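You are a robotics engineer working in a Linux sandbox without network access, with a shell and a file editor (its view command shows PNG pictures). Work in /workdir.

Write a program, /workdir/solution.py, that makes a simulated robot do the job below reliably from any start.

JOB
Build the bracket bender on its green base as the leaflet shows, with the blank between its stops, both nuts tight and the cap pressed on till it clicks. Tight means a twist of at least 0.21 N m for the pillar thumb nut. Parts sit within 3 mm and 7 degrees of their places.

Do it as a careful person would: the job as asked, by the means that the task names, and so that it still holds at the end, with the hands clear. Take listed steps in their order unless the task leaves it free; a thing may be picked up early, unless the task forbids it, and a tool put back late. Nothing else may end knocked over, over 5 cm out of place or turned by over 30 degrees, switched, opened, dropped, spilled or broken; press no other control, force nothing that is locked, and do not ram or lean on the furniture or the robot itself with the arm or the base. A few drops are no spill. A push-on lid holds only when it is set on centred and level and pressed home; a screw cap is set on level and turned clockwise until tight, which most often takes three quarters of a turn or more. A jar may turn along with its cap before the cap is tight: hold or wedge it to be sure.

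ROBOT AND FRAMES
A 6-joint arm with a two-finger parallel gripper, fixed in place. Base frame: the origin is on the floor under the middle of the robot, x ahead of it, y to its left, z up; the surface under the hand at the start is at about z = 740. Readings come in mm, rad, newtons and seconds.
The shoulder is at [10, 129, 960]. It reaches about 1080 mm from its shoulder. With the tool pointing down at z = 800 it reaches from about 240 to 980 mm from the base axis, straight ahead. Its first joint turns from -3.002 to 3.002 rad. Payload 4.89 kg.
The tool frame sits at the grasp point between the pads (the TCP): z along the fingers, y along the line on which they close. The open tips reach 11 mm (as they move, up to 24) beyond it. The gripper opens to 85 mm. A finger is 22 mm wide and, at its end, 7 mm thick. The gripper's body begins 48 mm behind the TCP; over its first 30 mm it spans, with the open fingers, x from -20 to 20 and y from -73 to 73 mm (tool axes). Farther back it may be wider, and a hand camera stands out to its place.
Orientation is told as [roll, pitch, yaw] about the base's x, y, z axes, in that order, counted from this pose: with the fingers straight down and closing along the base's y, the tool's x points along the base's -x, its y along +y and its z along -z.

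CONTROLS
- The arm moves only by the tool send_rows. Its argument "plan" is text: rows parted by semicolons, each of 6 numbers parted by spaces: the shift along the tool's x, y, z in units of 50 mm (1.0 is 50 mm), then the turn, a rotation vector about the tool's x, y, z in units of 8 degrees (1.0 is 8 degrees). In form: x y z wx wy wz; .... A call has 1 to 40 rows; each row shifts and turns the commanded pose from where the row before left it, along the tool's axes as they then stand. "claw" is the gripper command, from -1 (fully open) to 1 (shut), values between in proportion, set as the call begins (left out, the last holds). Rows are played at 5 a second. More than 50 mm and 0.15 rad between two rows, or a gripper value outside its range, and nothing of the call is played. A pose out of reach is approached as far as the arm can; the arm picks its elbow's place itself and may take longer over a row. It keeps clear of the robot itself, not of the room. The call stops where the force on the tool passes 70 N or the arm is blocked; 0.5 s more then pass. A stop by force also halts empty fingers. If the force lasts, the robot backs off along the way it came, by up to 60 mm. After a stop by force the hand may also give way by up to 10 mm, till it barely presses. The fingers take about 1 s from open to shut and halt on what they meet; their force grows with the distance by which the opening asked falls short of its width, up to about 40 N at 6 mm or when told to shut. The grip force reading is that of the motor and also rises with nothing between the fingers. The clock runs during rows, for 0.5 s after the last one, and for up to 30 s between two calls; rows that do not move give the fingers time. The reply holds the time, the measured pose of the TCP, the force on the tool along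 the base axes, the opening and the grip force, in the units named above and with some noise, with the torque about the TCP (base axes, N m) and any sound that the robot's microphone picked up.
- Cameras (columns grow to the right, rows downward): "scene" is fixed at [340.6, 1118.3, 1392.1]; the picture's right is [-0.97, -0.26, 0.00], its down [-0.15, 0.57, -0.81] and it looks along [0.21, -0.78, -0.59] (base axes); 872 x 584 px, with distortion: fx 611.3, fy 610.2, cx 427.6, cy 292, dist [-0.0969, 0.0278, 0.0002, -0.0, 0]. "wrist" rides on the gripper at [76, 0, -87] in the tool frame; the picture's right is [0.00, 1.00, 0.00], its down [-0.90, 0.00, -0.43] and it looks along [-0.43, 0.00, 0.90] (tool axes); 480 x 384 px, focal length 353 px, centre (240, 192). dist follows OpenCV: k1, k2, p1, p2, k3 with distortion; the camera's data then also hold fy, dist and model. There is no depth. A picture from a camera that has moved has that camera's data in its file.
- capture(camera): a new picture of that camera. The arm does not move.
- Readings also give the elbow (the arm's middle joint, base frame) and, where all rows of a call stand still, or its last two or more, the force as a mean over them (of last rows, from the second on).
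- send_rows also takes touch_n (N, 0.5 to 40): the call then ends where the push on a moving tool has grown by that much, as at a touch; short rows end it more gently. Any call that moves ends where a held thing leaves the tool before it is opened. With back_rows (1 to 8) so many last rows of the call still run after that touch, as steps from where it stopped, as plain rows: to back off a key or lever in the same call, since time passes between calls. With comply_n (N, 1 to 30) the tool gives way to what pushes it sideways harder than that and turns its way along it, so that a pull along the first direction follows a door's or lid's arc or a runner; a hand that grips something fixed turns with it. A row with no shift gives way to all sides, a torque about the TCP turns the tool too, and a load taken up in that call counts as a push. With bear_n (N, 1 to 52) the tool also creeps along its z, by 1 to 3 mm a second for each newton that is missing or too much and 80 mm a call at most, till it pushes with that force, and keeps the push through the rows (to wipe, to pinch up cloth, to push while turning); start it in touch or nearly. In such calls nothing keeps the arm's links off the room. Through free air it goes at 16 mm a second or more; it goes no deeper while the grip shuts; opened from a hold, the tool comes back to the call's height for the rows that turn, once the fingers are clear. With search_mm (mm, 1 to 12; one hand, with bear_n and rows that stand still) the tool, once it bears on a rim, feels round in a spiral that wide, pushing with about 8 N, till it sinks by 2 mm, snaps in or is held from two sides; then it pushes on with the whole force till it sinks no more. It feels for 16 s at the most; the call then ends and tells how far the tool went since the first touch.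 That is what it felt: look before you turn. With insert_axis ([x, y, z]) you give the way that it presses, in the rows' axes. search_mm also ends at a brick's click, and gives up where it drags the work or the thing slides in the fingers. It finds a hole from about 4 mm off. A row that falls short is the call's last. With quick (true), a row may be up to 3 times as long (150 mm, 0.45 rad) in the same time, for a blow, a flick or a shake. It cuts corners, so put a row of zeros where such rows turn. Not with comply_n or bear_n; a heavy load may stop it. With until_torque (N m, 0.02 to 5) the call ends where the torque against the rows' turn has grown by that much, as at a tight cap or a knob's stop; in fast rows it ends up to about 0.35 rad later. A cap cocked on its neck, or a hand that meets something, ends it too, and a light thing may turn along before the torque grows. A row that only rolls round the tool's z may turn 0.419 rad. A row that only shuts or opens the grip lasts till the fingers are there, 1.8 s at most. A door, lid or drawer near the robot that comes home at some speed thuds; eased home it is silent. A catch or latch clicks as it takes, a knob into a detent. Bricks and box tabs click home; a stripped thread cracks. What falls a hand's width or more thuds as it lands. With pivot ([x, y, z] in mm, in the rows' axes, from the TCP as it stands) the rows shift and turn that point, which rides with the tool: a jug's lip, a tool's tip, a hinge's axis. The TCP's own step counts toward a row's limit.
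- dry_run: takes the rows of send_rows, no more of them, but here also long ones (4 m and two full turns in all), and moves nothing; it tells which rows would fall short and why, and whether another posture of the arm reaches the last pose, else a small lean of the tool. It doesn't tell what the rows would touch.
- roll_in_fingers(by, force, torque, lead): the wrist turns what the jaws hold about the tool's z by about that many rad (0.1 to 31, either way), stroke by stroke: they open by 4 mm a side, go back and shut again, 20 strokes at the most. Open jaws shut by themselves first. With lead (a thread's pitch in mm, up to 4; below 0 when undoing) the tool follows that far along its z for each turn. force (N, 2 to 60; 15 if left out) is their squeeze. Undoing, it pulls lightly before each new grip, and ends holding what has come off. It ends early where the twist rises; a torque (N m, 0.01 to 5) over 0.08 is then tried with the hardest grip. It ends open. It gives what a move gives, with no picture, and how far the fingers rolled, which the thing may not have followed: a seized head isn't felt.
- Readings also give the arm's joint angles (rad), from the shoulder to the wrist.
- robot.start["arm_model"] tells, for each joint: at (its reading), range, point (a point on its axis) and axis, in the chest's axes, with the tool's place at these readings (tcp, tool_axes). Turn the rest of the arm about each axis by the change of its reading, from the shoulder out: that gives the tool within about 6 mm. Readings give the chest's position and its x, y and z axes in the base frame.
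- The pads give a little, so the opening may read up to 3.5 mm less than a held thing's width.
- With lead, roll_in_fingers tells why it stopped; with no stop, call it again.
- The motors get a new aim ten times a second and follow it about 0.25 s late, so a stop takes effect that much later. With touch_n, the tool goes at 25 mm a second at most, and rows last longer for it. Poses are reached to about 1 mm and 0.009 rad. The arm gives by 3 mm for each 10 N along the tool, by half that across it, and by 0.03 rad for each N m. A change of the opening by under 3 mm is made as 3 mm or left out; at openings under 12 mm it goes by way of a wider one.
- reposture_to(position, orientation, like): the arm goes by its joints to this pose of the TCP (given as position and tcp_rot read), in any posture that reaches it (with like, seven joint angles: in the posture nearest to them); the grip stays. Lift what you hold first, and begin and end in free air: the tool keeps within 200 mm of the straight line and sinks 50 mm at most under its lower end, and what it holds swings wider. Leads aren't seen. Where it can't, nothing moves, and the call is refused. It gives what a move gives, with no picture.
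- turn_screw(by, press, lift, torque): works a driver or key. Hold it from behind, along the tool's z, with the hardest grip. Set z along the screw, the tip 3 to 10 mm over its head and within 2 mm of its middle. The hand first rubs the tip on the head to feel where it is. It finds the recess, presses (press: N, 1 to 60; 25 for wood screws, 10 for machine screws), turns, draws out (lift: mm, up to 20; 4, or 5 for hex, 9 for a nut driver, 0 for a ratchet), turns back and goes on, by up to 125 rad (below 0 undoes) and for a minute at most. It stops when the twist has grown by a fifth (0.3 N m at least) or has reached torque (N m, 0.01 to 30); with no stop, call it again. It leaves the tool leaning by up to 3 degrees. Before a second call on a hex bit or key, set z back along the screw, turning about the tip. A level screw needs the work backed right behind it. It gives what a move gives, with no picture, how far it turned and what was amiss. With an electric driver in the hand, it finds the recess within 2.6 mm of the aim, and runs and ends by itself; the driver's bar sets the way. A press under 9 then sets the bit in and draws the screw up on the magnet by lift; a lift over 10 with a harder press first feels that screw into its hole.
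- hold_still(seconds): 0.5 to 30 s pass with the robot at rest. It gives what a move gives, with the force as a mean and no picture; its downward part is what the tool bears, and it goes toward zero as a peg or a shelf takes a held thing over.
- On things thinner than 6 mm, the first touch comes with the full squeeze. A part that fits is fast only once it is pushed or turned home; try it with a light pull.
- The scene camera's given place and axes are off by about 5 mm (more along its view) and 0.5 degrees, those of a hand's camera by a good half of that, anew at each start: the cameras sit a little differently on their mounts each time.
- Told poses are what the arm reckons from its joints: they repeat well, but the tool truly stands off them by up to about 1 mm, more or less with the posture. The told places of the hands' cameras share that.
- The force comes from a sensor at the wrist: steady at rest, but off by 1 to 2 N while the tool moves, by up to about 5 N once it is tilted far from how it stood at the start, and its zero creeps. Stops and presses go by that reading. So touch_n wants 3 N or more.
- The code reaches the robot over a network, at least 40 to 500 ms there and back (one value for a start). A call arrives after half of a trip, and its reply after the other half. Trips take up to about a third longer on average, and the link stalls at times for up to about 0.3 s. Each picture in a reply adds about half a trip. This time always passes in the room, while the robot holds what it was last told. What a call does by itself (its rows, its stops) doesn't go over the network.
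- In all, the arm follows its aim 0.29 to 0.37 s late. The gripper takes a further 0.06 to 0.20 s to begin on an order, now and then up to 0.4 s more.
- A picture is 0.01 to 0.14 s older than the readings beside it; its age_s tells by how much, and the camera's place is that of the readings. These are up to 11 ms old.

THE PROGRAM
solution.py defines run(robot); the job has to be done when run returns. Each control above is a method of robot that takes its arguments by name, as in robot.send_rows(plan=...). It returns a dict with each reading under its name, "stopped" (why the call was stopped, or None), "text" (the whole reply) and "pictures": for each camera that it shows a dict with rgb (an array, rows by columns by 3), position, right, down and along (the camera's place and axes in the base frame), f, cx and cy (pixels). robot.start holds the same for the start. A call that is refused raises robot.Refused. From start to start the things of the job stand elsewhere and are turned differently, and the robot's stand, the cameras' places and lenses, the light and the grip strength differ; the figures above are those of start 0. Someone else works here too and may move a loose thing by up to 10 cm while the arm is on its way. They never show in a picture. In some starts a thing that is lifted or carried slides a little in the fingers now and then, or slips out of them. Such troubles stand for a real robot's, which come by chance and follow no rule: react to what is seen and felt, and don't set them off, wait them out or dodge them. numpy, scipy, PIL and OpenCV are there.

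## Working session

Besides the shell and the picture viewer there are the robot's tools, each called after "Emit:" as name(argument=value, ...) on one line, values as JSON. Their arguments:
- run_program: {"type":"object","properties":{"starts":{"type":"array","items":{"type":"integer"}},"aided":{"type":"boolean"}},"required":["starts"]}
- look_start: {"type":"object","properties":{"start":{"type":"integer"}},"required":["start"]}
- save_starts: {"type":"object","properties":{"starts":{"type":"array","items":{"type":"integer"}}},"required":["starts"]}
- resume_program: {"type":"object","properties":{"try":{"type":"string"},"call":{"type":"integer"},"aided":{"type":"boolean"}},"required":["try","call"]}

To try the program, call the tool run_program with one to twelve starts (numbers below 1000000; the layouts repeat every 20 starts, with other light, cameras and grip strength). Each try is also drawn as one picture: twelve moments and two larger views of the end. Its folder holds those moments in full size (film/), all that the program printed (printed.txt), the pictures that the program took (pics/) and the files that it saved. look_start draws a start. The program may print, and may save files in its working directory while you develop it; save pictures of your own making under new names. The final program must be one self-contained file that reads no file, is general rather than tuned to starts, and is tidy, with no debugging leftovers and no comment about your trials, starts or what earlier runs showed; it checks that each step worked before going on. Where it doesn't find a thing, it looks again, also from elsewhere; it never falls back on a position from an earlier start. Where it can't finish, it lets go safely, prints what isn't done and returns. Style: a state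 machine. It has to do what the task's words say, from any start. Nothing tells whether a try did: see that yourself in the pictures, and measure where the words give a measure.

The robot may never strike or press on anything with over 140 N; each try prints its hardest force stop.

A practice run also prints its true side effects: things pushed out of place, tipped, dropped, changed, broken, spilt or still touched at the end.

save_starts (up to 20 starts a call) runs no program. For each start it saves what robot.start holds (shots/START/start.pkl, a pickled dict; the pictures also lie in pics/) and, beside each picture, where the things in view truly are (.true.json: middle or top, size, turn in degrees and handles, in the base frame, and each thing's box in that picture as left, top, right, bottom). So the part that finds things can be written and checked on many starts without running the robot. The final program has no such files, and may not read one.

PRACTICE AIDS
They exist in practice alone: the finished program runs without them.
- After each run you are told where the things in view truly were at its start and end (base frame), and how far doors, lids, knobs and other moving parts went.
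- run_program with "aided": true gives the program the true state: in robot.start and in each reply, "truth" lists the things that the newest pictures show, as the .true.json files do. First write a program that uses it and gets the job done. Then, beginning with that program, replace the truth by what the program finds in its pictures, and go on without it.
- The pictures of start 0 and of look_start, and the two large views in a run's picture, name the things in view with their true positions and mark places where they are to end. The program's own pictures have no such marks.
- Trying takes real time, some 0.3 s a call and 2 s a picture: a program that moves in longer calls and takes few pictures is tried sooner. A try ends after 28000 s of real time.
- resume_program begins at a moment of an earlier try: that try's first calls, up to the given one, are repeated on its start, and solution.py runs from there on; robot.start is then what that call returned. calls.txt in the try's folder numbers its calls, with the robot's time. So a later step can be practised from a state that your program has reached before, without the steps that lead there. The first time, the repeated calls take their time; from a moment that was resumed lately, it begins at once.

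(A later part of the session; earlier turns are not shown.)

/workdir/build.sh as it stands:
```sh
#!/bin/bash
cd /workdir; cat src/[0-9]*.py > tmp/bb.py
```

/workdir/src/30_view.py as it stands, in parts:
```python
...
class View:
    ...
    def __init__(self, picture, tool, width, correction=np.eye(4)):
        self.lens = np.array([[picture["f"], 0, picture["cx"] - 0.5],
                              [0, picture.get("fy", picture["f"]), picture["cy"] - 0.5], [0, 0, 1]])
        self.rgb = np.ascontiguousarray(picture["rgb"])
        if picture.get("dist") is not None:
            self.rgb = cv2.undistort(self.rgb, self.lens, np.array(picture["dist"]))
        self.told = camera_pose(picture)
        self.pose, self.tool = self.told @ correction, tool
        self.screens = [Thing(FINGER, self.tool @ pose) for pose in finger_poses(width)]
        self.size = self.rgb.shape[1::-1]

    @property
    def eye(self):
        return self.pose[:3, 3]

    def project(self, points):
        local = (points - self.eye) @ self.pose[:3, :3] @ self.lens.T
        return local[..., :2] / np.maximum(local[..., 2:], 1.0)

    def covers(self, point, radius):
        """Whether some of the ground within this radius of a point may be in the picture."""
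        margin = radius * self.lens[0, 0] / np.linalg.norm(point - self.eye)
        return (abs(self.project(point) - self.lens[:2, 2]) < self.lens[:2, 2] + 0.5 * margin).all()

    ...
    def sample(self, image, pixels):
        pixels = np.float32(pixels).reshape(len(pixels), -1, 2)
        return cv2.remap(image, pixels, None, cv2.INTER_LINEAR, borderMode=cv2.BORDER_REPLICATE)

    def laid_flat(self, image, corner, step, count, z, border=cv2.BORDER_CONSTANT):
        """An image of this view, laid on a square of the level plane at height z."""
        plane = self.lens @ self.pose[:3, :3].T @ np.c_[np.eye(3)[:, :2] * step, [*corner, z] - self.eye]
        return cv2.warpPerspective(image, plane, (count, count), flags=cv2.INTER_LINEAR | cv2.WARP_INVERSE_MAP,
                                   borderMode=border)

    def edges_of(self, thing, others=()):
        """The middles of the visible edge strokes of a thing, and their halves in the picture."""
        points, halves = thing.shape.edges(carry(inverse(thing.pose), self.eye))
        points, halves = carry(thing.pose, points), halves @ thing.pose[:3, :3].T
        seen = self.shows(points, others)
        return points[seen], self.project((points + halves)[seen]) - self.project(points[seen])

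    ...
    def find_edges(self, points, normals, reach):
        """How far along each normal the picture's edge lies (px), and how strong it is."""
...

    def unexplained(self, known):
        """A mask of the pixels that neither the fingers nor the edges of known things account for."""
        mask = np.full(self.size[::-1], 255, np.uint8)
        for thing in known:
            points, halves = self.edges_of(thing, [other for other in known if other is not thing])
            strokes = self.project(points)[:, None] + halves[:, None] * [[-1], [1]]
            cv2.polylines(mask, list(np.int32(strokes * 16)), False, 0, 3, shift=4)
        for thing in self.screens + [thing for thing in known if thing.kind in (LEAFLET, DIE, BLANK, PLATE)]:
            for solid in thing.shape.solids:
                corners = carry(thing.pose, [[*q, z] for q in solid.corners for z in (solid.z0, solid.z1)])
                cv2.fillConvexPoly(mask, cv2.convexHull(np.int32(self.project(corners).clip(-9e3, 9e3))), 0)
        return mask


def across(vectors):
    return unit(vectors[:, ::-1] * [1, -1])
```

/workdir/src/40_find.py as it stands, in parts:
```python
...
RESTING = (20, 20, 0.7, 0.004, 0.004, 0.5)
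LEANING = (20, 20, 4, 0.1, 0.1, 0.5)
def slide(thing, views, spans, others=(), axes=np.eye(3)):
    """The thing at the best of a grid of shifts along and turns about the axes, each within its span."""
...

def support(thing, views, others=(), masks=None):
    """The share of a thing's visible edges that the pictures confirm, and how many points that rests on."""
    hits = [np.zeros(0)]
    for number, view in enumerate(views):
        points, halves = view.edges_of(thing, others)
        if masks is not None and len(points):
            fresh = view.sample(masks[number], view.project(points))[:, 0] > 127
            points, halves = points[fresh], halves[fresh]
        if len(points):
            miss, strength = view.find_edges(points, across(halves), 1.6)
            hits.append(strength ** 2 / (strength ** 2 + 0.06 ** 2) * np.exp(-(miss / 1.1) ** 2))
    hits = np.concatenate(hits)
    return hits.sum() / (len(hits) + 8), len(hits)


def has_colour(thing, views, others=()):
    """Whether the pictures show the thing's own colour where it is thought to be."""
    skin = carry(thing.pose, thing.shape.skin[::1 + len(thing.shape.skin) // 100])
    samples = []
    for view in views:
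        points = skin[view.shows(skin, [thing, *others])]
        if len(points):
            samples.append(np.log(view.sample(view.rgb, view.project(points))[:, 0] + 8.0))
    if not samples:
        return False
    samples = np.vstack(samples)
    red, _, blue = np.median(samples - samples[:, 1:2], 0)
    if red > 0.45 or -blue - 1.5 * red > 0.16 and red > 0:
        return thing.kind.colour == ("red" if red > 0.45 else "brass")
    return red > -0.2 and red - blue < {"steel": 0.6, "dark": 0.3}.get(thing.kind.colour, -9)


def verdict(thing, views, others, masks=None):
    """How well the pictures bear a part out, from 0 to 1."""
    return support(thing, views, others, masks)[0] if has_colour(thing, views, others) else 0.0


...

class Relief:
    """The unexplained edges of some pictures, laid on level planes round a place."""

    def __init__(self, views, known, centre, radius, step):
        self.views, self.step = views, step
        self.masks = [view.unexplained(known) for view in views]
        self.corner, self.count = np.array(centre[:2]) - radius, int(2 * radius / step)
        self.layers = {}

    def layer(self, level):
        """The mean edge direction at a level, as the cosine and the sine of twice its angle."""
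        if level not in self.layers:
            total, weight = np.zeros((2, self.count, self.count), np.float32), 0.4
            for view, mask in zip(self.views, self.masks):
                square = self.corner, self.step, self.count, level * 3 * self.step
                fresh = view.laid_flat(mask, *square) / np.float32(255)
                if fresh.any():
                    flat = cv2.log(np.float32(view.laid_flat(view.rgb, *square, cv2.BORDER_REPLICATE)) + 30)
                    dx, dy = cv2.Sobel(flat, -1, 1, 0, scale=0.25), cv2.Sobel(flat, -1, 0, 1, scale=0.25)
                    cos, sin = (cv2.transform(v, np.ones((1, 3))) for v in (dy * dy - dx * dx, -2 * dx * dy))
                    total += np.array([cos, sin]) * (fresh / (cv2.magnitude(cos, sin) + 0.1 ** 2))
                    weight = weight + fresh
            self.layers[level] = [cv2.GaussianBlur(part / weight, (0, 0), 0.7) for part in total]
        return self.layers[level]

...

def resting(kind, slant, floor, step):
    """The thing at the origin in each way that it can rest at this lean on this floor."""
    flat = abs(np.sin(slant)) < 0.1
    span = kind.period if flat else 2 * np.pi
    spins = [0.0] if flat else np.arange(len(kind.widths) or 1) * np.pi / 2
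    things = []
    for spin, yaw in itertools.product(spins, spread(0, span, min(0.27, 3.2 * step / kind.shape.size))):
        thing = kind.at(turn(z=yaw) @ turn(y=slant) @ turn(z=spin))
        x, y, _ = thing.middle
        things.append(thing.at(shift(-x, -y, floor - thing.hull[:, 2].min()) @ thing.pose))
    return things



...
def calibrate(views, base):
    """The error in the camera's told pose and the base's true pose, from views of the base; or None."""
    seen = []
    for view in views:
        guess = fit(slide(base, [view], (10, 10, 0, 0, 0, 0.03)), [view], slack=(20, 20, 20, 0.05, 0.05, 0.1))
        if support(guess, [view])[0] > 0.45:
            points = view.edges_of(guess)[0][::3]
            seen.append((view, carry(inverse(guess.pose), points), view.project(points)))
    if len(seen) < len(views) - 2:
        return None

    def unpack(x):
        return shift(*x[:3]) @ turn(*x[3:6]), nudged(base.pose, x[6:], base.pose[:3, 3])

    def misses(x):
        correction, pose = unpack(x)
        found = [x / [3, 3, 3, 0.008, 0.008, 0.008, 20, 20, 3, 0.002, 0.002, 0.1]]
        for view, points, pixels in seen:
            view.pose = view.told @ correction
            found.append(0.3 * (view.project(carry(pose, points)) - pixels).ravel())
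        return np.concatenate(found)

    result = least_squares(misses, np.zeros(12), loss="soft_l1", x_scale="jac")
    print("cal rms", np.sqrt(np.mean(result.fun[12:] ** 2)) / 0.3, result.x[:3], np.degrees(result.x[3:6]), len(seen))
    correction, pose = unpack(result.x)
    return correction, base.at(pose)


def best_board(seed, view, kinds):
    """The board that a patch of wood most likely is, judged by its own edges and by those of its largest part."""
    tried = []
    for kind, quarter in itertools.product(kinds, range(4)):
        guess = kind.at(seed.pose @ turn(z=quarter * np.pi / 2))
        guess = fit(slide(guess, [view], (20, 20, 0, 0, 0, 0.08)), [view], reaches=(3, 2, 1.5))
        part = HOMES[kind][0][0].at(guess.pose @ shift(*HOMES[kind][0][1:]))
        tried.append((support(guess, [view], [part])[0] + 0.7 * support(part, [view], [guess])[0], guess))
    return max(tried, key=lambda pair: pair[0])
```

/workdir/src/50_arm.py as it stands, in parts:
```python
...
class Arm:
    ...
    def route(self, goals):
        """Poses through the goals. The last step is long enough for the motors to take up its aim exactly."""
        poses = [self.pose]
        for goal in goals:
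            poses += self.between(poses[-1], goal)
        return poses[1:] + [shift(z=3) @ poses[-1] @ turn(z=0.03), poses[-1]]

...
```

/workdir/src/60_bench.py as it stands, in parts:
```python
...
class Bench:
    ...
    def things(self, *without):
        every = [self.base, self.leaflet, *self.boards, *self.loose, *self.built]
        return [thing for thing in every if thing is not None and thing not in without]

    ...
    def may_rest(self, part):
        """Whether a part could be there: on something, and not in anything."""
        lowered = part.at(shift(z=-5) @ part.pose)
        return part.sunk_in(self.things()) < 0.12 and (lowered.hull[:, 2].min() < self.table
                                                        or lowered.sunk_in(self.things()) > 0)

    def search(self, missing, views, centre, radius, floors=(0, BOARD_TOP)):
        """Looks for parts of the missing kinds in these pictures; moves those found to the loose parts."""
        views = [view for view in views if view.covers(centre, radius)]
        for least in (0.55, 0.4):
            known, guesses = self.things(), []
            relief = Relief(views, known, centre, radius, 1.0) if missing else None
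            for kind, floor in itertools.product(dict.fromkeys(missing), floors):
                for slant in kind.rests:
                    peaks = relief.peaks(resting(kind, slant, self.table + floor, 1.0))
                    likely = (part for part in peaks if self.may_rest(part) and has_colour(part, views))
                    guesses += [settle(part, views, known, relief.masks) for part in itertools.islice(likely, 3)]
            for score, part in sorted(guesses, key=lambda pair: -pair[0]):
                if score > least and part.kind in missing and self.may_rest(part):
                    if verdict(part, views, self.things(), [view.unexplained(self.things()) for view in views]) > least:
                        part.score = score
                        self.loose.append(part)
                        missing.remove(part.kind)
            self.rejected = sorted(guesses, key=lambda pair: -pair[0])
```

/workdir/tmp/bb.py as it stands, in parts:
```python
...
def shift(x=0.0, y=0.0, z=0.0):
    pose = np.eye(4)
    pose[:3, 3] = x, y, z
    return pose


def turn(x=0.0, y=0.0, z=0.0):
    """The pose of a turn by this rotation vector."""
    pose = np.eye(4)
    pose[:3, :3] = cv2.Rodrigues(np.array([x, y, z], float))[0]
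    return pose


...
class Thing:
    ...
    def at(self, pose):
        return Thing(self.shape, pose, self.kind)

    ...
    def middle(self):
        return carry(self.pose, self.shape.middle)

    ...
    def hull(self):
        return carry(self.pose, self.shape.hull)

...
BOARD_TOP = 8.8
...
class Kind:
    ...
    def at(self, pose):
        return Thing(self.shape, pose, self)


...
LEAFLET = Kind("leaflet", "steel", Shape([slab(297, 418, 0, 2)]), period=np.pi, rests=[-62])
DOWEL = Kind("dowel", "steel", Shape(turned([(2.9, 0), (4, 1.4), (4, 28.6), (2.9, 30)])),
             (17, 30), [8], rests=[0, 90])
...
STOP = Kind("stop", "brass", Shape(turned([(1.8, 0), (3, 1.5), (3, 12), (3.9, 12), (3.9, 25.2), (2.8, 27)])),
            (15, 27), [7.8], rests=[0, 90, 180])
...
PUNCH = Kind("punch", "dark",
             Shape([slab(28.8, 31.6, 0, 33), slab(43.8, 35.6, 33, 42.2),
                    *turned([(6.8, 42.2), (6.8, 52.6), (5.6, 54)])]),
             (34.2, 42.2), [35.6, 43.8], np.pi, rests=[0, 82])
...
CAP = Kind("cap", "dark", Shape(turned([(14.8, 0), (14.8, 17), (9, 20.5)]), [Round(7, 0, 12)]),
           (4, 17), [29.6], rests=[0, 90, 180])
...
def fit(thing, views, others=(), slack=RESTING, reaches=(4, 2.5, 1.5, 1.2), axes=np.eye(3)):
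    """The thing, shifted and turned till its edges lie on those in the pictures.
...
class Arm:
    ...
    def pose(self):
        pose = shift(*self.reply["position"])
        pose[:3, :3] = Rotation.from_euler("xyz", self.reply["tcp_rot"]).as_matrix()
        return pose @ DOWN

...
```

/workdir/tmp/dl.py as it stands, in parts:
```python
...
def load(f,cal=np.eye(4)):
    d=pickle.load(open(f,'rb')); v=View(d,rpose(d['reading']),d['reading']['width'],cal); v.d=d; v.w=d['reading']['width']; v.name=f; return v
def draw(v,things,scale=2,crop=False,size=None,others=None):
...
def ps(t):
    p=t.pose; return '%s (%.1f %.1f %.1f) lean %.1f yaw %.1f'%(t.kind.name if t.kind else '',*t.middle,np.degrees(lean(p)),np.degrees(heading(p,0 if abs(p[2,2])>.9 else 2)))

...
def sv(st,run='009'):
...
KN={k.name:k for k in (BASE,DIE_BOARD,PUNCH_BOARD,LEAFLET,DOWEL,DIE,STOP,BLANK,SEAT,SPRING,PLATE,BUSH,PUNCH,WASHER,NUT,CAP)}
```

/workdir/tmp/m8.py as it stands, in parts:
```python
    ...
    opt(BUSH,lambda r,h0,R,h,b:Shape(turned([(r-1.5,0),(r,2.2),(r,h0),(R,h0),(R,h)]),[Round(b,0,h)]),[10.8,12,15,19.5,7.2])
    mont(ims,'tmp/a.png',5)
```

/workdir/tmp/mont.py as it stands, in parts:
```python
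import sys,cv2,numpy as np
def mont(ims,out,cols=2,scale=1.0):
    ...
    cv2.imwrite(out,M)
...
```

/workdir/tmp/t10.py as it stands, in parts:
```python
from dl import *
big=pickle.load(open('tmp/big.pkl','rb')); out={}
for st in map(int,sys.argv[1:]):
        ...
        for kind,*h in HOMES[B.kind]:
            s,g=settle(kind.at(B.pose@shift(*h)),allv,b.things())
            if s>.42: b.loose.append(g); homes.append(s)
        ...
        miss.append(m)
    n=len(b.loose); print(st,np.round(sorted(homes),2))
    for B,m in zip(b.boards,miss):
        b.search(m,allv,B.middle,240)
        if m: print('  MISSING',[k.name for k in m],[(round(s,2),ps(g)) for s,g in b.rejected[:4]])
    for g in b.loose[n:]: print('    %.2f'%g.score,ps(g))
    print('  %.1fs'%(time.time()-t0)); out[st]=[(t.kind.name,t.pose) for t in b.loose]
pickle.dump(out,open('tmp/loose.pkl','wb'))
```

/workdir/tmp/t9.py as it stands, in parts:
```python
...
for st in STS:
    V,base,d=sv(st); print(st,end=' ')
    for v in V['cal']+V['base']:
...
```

```bash
cd /workdir; cat > tmp/t11.py <<'E'
from dl import *
big=pickle.load(open('tmp/big.pkl','rb')); L=pickle.load(open('tmp/loose.pkl','rb')); ims=[]
for st in (44,51,56,59):
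    V,base,d=sv(st); ts=[KN[n].at(p) for n,p in L[st]]
    for k in (0,1):
        vs=V['parts%d'%k]; near=[t for t in ts if t.kind not in (DOWEL,STOP) and np.linalg.norm(t.middle-big[st][k][1][:3,3])<130]
        print(st,k,end=' ')
        z=np.mean([fit(t,vs,slack=(9,9,9,.004,.004,.1)).middle[2]-t.middle[2] for t in near])
        for v in vs:
            D=np.array([fit(t,[v],slack=(5,5,.01,.0001,.0001,.01)).middle[:2]-t.middle[:2] for t in near if len(v.edges_of(t)[0])>40]); print(np.median(D,0),end=' ')
        print('dz %.2f'%z)
for st,i in ((40,'cap'),(41,'dowel'),(59,'spring')):
    V,base,d=sv(st); t=[t for t in (KN[n].at(p) for n,p in L[st]) if t.kind.name==i and t.middle[0]>690][0]
    for v in V['parts0']+V['parts1']:
        if len(v.edges_of(t)[0])>10: ims.append(draw(v,[t],4,crop=25,size=250))
V,base,d=sv(46); t=PUNCH.at(turn(y=np.radians(82))); t=t.at(shift(*np.array([585,122,765])-t.middle)@t.pose)
for v in V['parts0']+V['parts1']+V['cal']:
    if len(v.edges_of(t)[0])>60: ims.append(draw(v,[t],4,crop=25,size=250))
mont(ims[:12],'tmp/a.png',6)
E
python3 tmp/t11.py
```

```text
44 0 [-0.05 -0.19] [-0.08 -0.1 ] [-0.07  0.2 ] [-0.03  0.18] dz -0.06
44 1 [0.04 0.02] [-0.1  -0.11] [ 0.3  -0.37] [0.11 0.03] dz 0.42
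51 0 [-1.49  0.25] [-1.81 -1.09] [ 0.17 -0.52] [ 0.47 -0.04] dz 0.07
51 1 [-1.1   0.26] [-0.87 -0.76] [ 1.07 -0.87] [ 1.23 -0.05] dz 0.38
56 0 [-0.06  0.12] [-0.09 -1.04] [ 1.3  -1.04] [2.17 0.07] dz 0.19
56 1 [-0.96  1.08] [-0.62 -0.4 ] [ 1.01 -0.15] [1.01 1.31] dz -0.48
59 0 [ 1.27 -0.02] [1.14 0.86] [0.03 0.16] [ 0.   -0.32] dz 0.40
59 1 [0.39 0.04] [0.3  0.66] [-0.84  0.15] [-0.07 -0.15] dz 0.14
```

View /workdir/tmp/a.png

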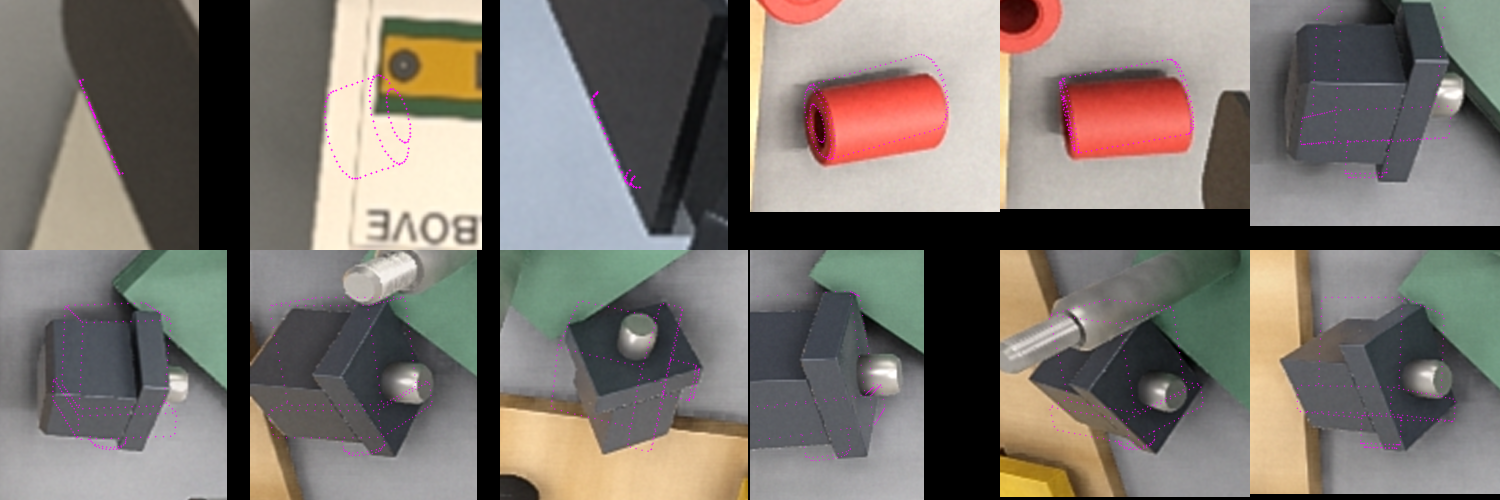

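```bash
cd /workdir; python3 - <<'E'
s=open('src/40_find.py').read()
a=s.index('def support'); b=s.index('def has_colour')
s=s[:a]+'''def support(thing, views, others=(), fresh=False):
    """The share of a thing's visible edges that the pictures confirm; if fresh, with edges of nothing else."""
    hits, count = 0.0, 0.0
    for view in views:
        points, halves = view.edges_of(thing, others)
        if len(points):
            miss, strength = view.find_edges(points, across(halves), 1.6)
            counts = view.sample(view.mask, view.project(points))[:, 0] / 255 if fresh else np.ones(len(points))
            hits += counts @ (strength ** 2 / (strength ** 2 + 0.06 ** 2) * np.exp(-(miss / 1.1) ** 2))
            count += 0.75 * counts.sum() + 0.25 * len(points)
    return hits / max(count, 0.6 * len(thing.shape.points), 1.1 * count - 20)


'''.replace(", 1.1 * count - 20","")+s[b:]
a=s.index('def verdict'); b=s.index('class Relief')
s=s[:a]+'''def verdict(part, views, others, fresh=False):
    """How well the pictures bear a part out, from 0 to 1."""
    return support(part, views, others, fresh) if has_colour(part, views, others) else 0.0


def settle(part, views, others, fresh=False):
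    """A part fitted to the pictures, level or else leaning on something, and the verdict on it."""
    views = [view for view in views if view.covers(part.middle, part.shape.size)]
    part = fit(part, views, others, reaches=(3, 2, 1.5, 1.2))
    score = verdict(part, views, others, fresh)
    for slack in (RESTING, LEANING)[:len(views)]:
        if 0.2 < score < 0.62:
            span = min(7, 0.25 * part.shape.size)
            other = part if slack is LEANING else slide(part, views, (span, span, 0, 0, 0, 0.15), others)
            other = fit(other, views, others, slack, (4, 3, 2, 1.5, 1.2))
            if verdict(other, views, others, fresh) > score + 0.04:
                part, score = other, verdict(other, views, others, fresh)
    return part, score


'''+s[b:]
s=s.replace('''    def __init__(self, views, known, centre, radius, step):
        self.views, self.step = views, step
        self.masks = [view.unexplained(known) for view in views]
''','''    def __init__(self, views, centre, radius, step):
        self.views, self.step = views, step
''').replace("for view, mask in zip(self.views, self.masks):","for view in self.views:").replace("view.laid_flat(mask,","view.laid_flat(view.mask,")
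s=s.replace("support(guess, [view])[0]","support(guess, [view])").replace("[part])[0]","[part])").replace("[guess])[0]","[guess])")
s=s.replace('''def resting(kind, slant, floor, step):
    """The thing at the origin in each way that it can rest at this lean on this floor."""
    flat = abs(np.sin(slant)) < 0.1
    span = kind.period if flat else 2 * np.pi
    spins = [0.0] if flat else np.arange(len(kind.widths) or 1) * np.pi / 2
''','''def resting(kind, slant, floor, step, rolls=2):
    """The thing at the origin in each way that it can rest at this lean on this floor."""
    flat = abs(np.sin(slant)) < 0.1
    span = kind.period if flat else 2 * np.pi
    spins = np.arange(rolls) * np.pi / rolls if len(kind.widths) > 1 and not flat else [0.0]
''')
open('src/40_find.py','w').write(s)
s=open('src/30_view.py').read()
s=s.replace('''    def unexplained(self, known):
        """A mask of the pixels that neither the fingers nor the edges of known things account for."""
        mask = np.full(self.size[::-1], 255, np.uint8)
''','''    def explain(self, known):
        """Masks the pixels that the fingers, the large things and the edges of known things account for."""
        self.mask = np.full(self.size[::-1], 255, np.uint8)
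''').replace("cv2.polylines(mask","cv2.polylines(self.mask")
s=s.replace('''                cv2.fillConvexPoly(mask, cv2.convexHull(np.int32(self.project(corners).clip(-9e3, 9e3))), 0)
        return mask
''','''                outline = cv2.convexHull(np.int32(self.project(corners).clip(-9e3, 9e3)))
                cv2.fillConvexPoly(self.mask, outline, 0)
                cv2.polylines(self.mask, [outline], True, 0, 9 if thing.kind in (None, LEAFLET) else 1)
''').replace("        self.size = self.rgb.shape[1::-1]\n","        self.size, self.mask = self.rgb.shape[1::-1], None\n")
open('src/30_view.py','w').write(s)
s=open('src/60_bench.py').read()
a=s.index('    def search')
s=s[:a]+'''    def explain(self, views):
        for view in views:
            view.explain(self.things())

    def search(self, missing, views, centre, radius, floors=(0, BOARD_TOP)):
        """Looks for parts of the missing kinds in these pictures; moves those found to the loose parts."""
        views = [view for view in views if view.covers(centre, radius)]
        self.explain(views)
        for least, rolls in ((0.52, 2), (0.4, 8)):
            relief, guesses = Relief(views, centre, radius, 1.0), []
            for kind, floor in itertools.product(dict.fromkeys(missing), floors):
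                for slant in kind.rests:
                    peaks = relief.peaks(resting(kind, slant, self.table + floor, 1.0, rolls))
                    likely = (part for part in peaks if self.may_rest(part) and has_colour(part, views))
                    guesses += [settle(part, views, self.things(), True) for part in itertools.islice(likely, 3)]
            for part, score in sorted(guesses, key=lambda guess: -guess[1]):
                if (score > least and part.kind in missing and self.may_rest(part)
                        and verdict(part, views, self.things(), True) > least):
                    part.score = score
                    self.loose.append(part)
                    missing.remove(part.kind)
                    self.explain(views)
            self.rejected = sorted(guesses, key=lambda pair: -pair[1])

'''
open('src/60_bench.py','w').write(s)
s=open('src/50_arm.py').read()
s=s.replace('''[shift(z=3) @ poses[-1] @ turn(z=0.03), poses[-1]]''','''[shift(z=3) @ poses[-1] @ turn(z=0.03)] + poses[-1:] * 4''')
open('src/50_arm.py','w').write(s)
s=open('tmp/t10.py').read()
s=s.replace("s,g=settle","g,s=settle").replace("for s,g in b.rej","for g,s in b.rej").replace("round(s,2)","'%.2f'%s")
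s=s.replace("    for g in b.loose[n:]: print('    %.2f'%g.score,ps(g))","    print('; '.join('%.2f '%g.score+ps(g).replace('lean ','').replace('yaw ','') for g in b.loose[n:]))").replace("print(st,np.round(sorted(homes),2))","print(st,end=' ')")
open('tmp/t10.py','w').write(s)
E
./build.sh; python3 tmp/t10.py 40 41 44 46 51 54 56 59
```

```text
40 0.72 spring (616.5 719.9 771.4) 0.1 0.4; 0.65 stop (536.6 449.7 744.2) 90.0 -85.5; 0.62 dowel (552.6 551.2 764.1) 0.0 0.2; 0.62 spring (688.9 688.6 771.5) 0.1 -0.2; 0.51 dowel (596.5 459.0 744.0) 90.0 89.2; 0.69 bush (541.5 87.2 758.8) 0.0 -0.1; 0.64 cap (513.9 160.2 760.2) 0.0 -0.2; 0.59 punch (586.9 172.8 775.6) 0.1 83.3
  14.2s
41 0.61 bush (515.7 -568.7 752.8) 66.1 -154.5; 0.53 cap (561.6 -370.7 759.9) 0.0 -0.1; 0.67 spring (770.7 197.1 771.4) 0.1 0.6; 0.57 dowel (713.5 219.5 763.6) 0.0 -0.2; 0.56 dowel (618.2 79.3 763.8) 0.1 0.3
  7.9s
44 0.80 spring (250.1 828.8 754.8) 89.9 133.2; 0.77 spring (197.0 779.1 754.9) 89.9 142.1; 0.75 dowel (296.6 691.3 764.3) 0.0 -0.0; 0.74 dowel (314.2 738.7 764.4) 0.1 -0.8; 0.76 bush (629.7 251.2 759.0) 0.0 0.3; 0.44 cap (547.7 315.7 758.2) 6.5 -0.1
  10.0s
46   MISSING ['punch'] [('0.26', 'punch (580.6 -160.4 767.4) lean 80.4 yaw -90.2'), ('0.25', 'punch (572.0 105.1 767.1) lean 0.1 yaw 13.4'), ('0.24', 'punch (593.3 -158.8 776.3) lean 82.0 yaw -94.6'), ('0.24', 'punch (586.3 104.7 767.6) lean 0.0 yaw 1.9')]
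0.79 spring (685.9 656.6 754.8) 89.9 81.6; 0.78 dowel (500.3 600.9 764.2) 0.0 -0.0; 0.68 dowel (584.2 571.6 764.6) 0.1 -0.3; 0.79 nut (536.9 -162.4 757.0) 0.0 -8.6; 0.73 cap (538.8 18.7 760.4) 0.0 0.0
  19.0s
51 0.75 spring (504.7 714.5 771.2) 0.2 0.3; 0.52 dowel (591.4 664.5 764.6) 0.1 0.5; 0.52 spring (694.8 714.3 770.6) 0.1 -0.2; 0.52 dowel (658.5 645.4 764.8) 0.1 0.5; 0.50 stop (545.2 472.3 744.5) 90.0 -99.4; 0.53 punch (546.5 195.9 767.4) 0.0 79.4
  11.7s
54 0.82 spring (683.8 753.3 755.7) 90.0 99.3; 0.72 dowel (647.3 638.2 764.5) 0.1 0.6; 0.70 dowel (562.1 455.5 744.4) 90.0 79.5; 0.89 nut (555.2 -41.9 758.0) 0.0 0.0; 0.70 cap (572.0 159.0 760.4) 0.0 -0.0
  7.3s
56 0.75 spring (688.9 818.6 751.6) 89.8 90.0; 0.58 dowel (561.4 519.2 754.7) 0.1 -0.1; 0.55 stop (553.7 535.2 752.2) 90.0 -5.3; 0.48 spring (658.7 707.2 771.8) 0.2 -0.9; 0.76 cap (503.1 262.3 753.9) 90.0 68.5; 0.69 bush (467.5 4.7 752.4) 66.1 -171.8
  11.1s
59 0.65 punch (635.0 151.7 775.8) 0.2 165.0; 0.82 spring (633.7 720.5 773.3) 0.3 0.4; 0.81 spring (704.5 769.2 755.7) 89.9 93.0; 0.71 dowel (503.5 721.3 755.1) 0.0 0.3; 0.63 dowel (673.5 656.4 764.4) 0.0 0.0
  8.0s
```

```bash
cd /workdir; cat > tmp/t12.py <<'E'
from dl import *
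big=pickle.load(open('tmp/big.pkl','rb')); ims=[]; rng=np.random.default_rng(0)
for st,t0,c in ((46,PUNCH.at(turn(z=np.pi/2)@turn(y=np.radians(82))),(585,122,765)),(44,CAP.at(np.eye(4)),(547.7,315.7,757))):
    V,base,d=sv(st); kn=[base]+[KN[n].at(p) for n,p in big[st]]; c=np.array(c); vs=[v for v in V['parts0']+V['parts1']+V['cal'] if v.covers(c,0)]; res=[]; T=time.time()
    for i in range(60):
        t=t0.at(turn(z=rng.normal()*.5-np.pi/2*(st==46))@turn(*rng.normal(size=2)*.15)@t0.pose@turn(z=rng.uniform(0,3.14))); t=t.at(shift(*c-t.middle)@t.pose)
        t=fit(t,vs[:5],kn,(9,9,9,.3,.3,.3),(9,7,5,4,3,2,1.5,1.2)); res.append((support(t,vs,kn),t))
    res.sort(key=lambda x:-x[0]); t=res[0][1]; print(len(vs),np.round([r[0] for r in res[:8]],2),ps(t),t.pose[:3,:3],t.hull[:,2].min(),time.time()-T)
    ims+=[draw(v,[t],4,crop=25,size=250) for v in vs if len(v.edges_of(t)[0])>40][:5]
mont(ims[:10],'tmp/a.png',5)
E
python3 tmp/t12.py
```

```text
8 [0.32 0.32 0.31 0.31 0.31 0.31 0.31 0.3 ] punch (586.1 122.1 763.8) lean 72.6 yaw 18.5 [[-0.34 -0.25  0.91]
 [ 0.94 -0.18  0.3 ]
 [ 0.09  0.95  0.3 ]] 739.5761449017962 5.581043720245361
7 [0.75 0.75 0.75 0.75 0.75 0.75 0.75 0.75] cap (549.4 313.7 756.1) lean 26.9 yaw 136.0 [[-0.67 -0.66 -0.32]
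 [ 0.58 -0.75  0.31]
 [-0.45  0.02  0.89]] 740.2331969557159 3.4029173851013184
```

View /workdir/tmp/a.png

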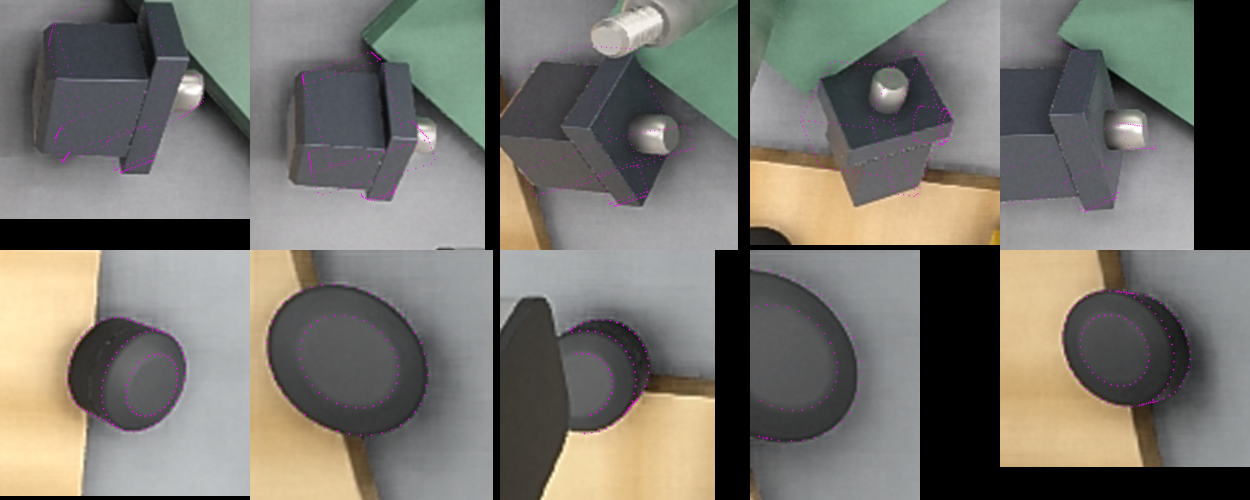

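```bash
cd /workdir; ls; ls src tmp runs | head -120; wc -l src/*
```

```text
build.sh
pics
runs
shots
solution.py
src
start0
tmp
runs:
002_start1
003_start0
004_start0
005_start0
006_start20
006_start21
006_start26
006_start36
007_start0
008_start21
008_start24
008_start26
008_start29
008_start34
008_start36
009_start40
009_start41
009_start44
009_start46
009_start51
009_start54
009_start56
009_start59

src:
00_head.py
10_shapes.py
20_kit.py
30_view.py
40_find.py
50_arm.py
60_bench.py

tmp:
a.png
b.png
bb.py
bb_old.py
big.pkl
boards.pkl
cal0.pkl
cal0b.pkl
col.py
collect.py
dl.py
loose.pkl
m0.jpg
m1.jpg
m1.py
m2.jpg
m2.py
m3.jpg
m3.py
m4.jpg
m4.py
m5.py
m6.py
m7.py
m8.py
meas.py
mont.py
mw.jpg
survey.py
survey.txt
t1.py
t10.py
t11.py
t12.py
t2.py
t3.py
t4.py
t5.py
t6.py
t7.py
t8.py
t9.py
x.pkl
xlib.py
   79 src/00_head.py
  193 src/10_shapes.py
  116 src/20_kit.py
  114 src/30_view.py
  231 src/40_find.py
   87 src/50_arm.py
  108 src/60_bench.py
  928 total
```

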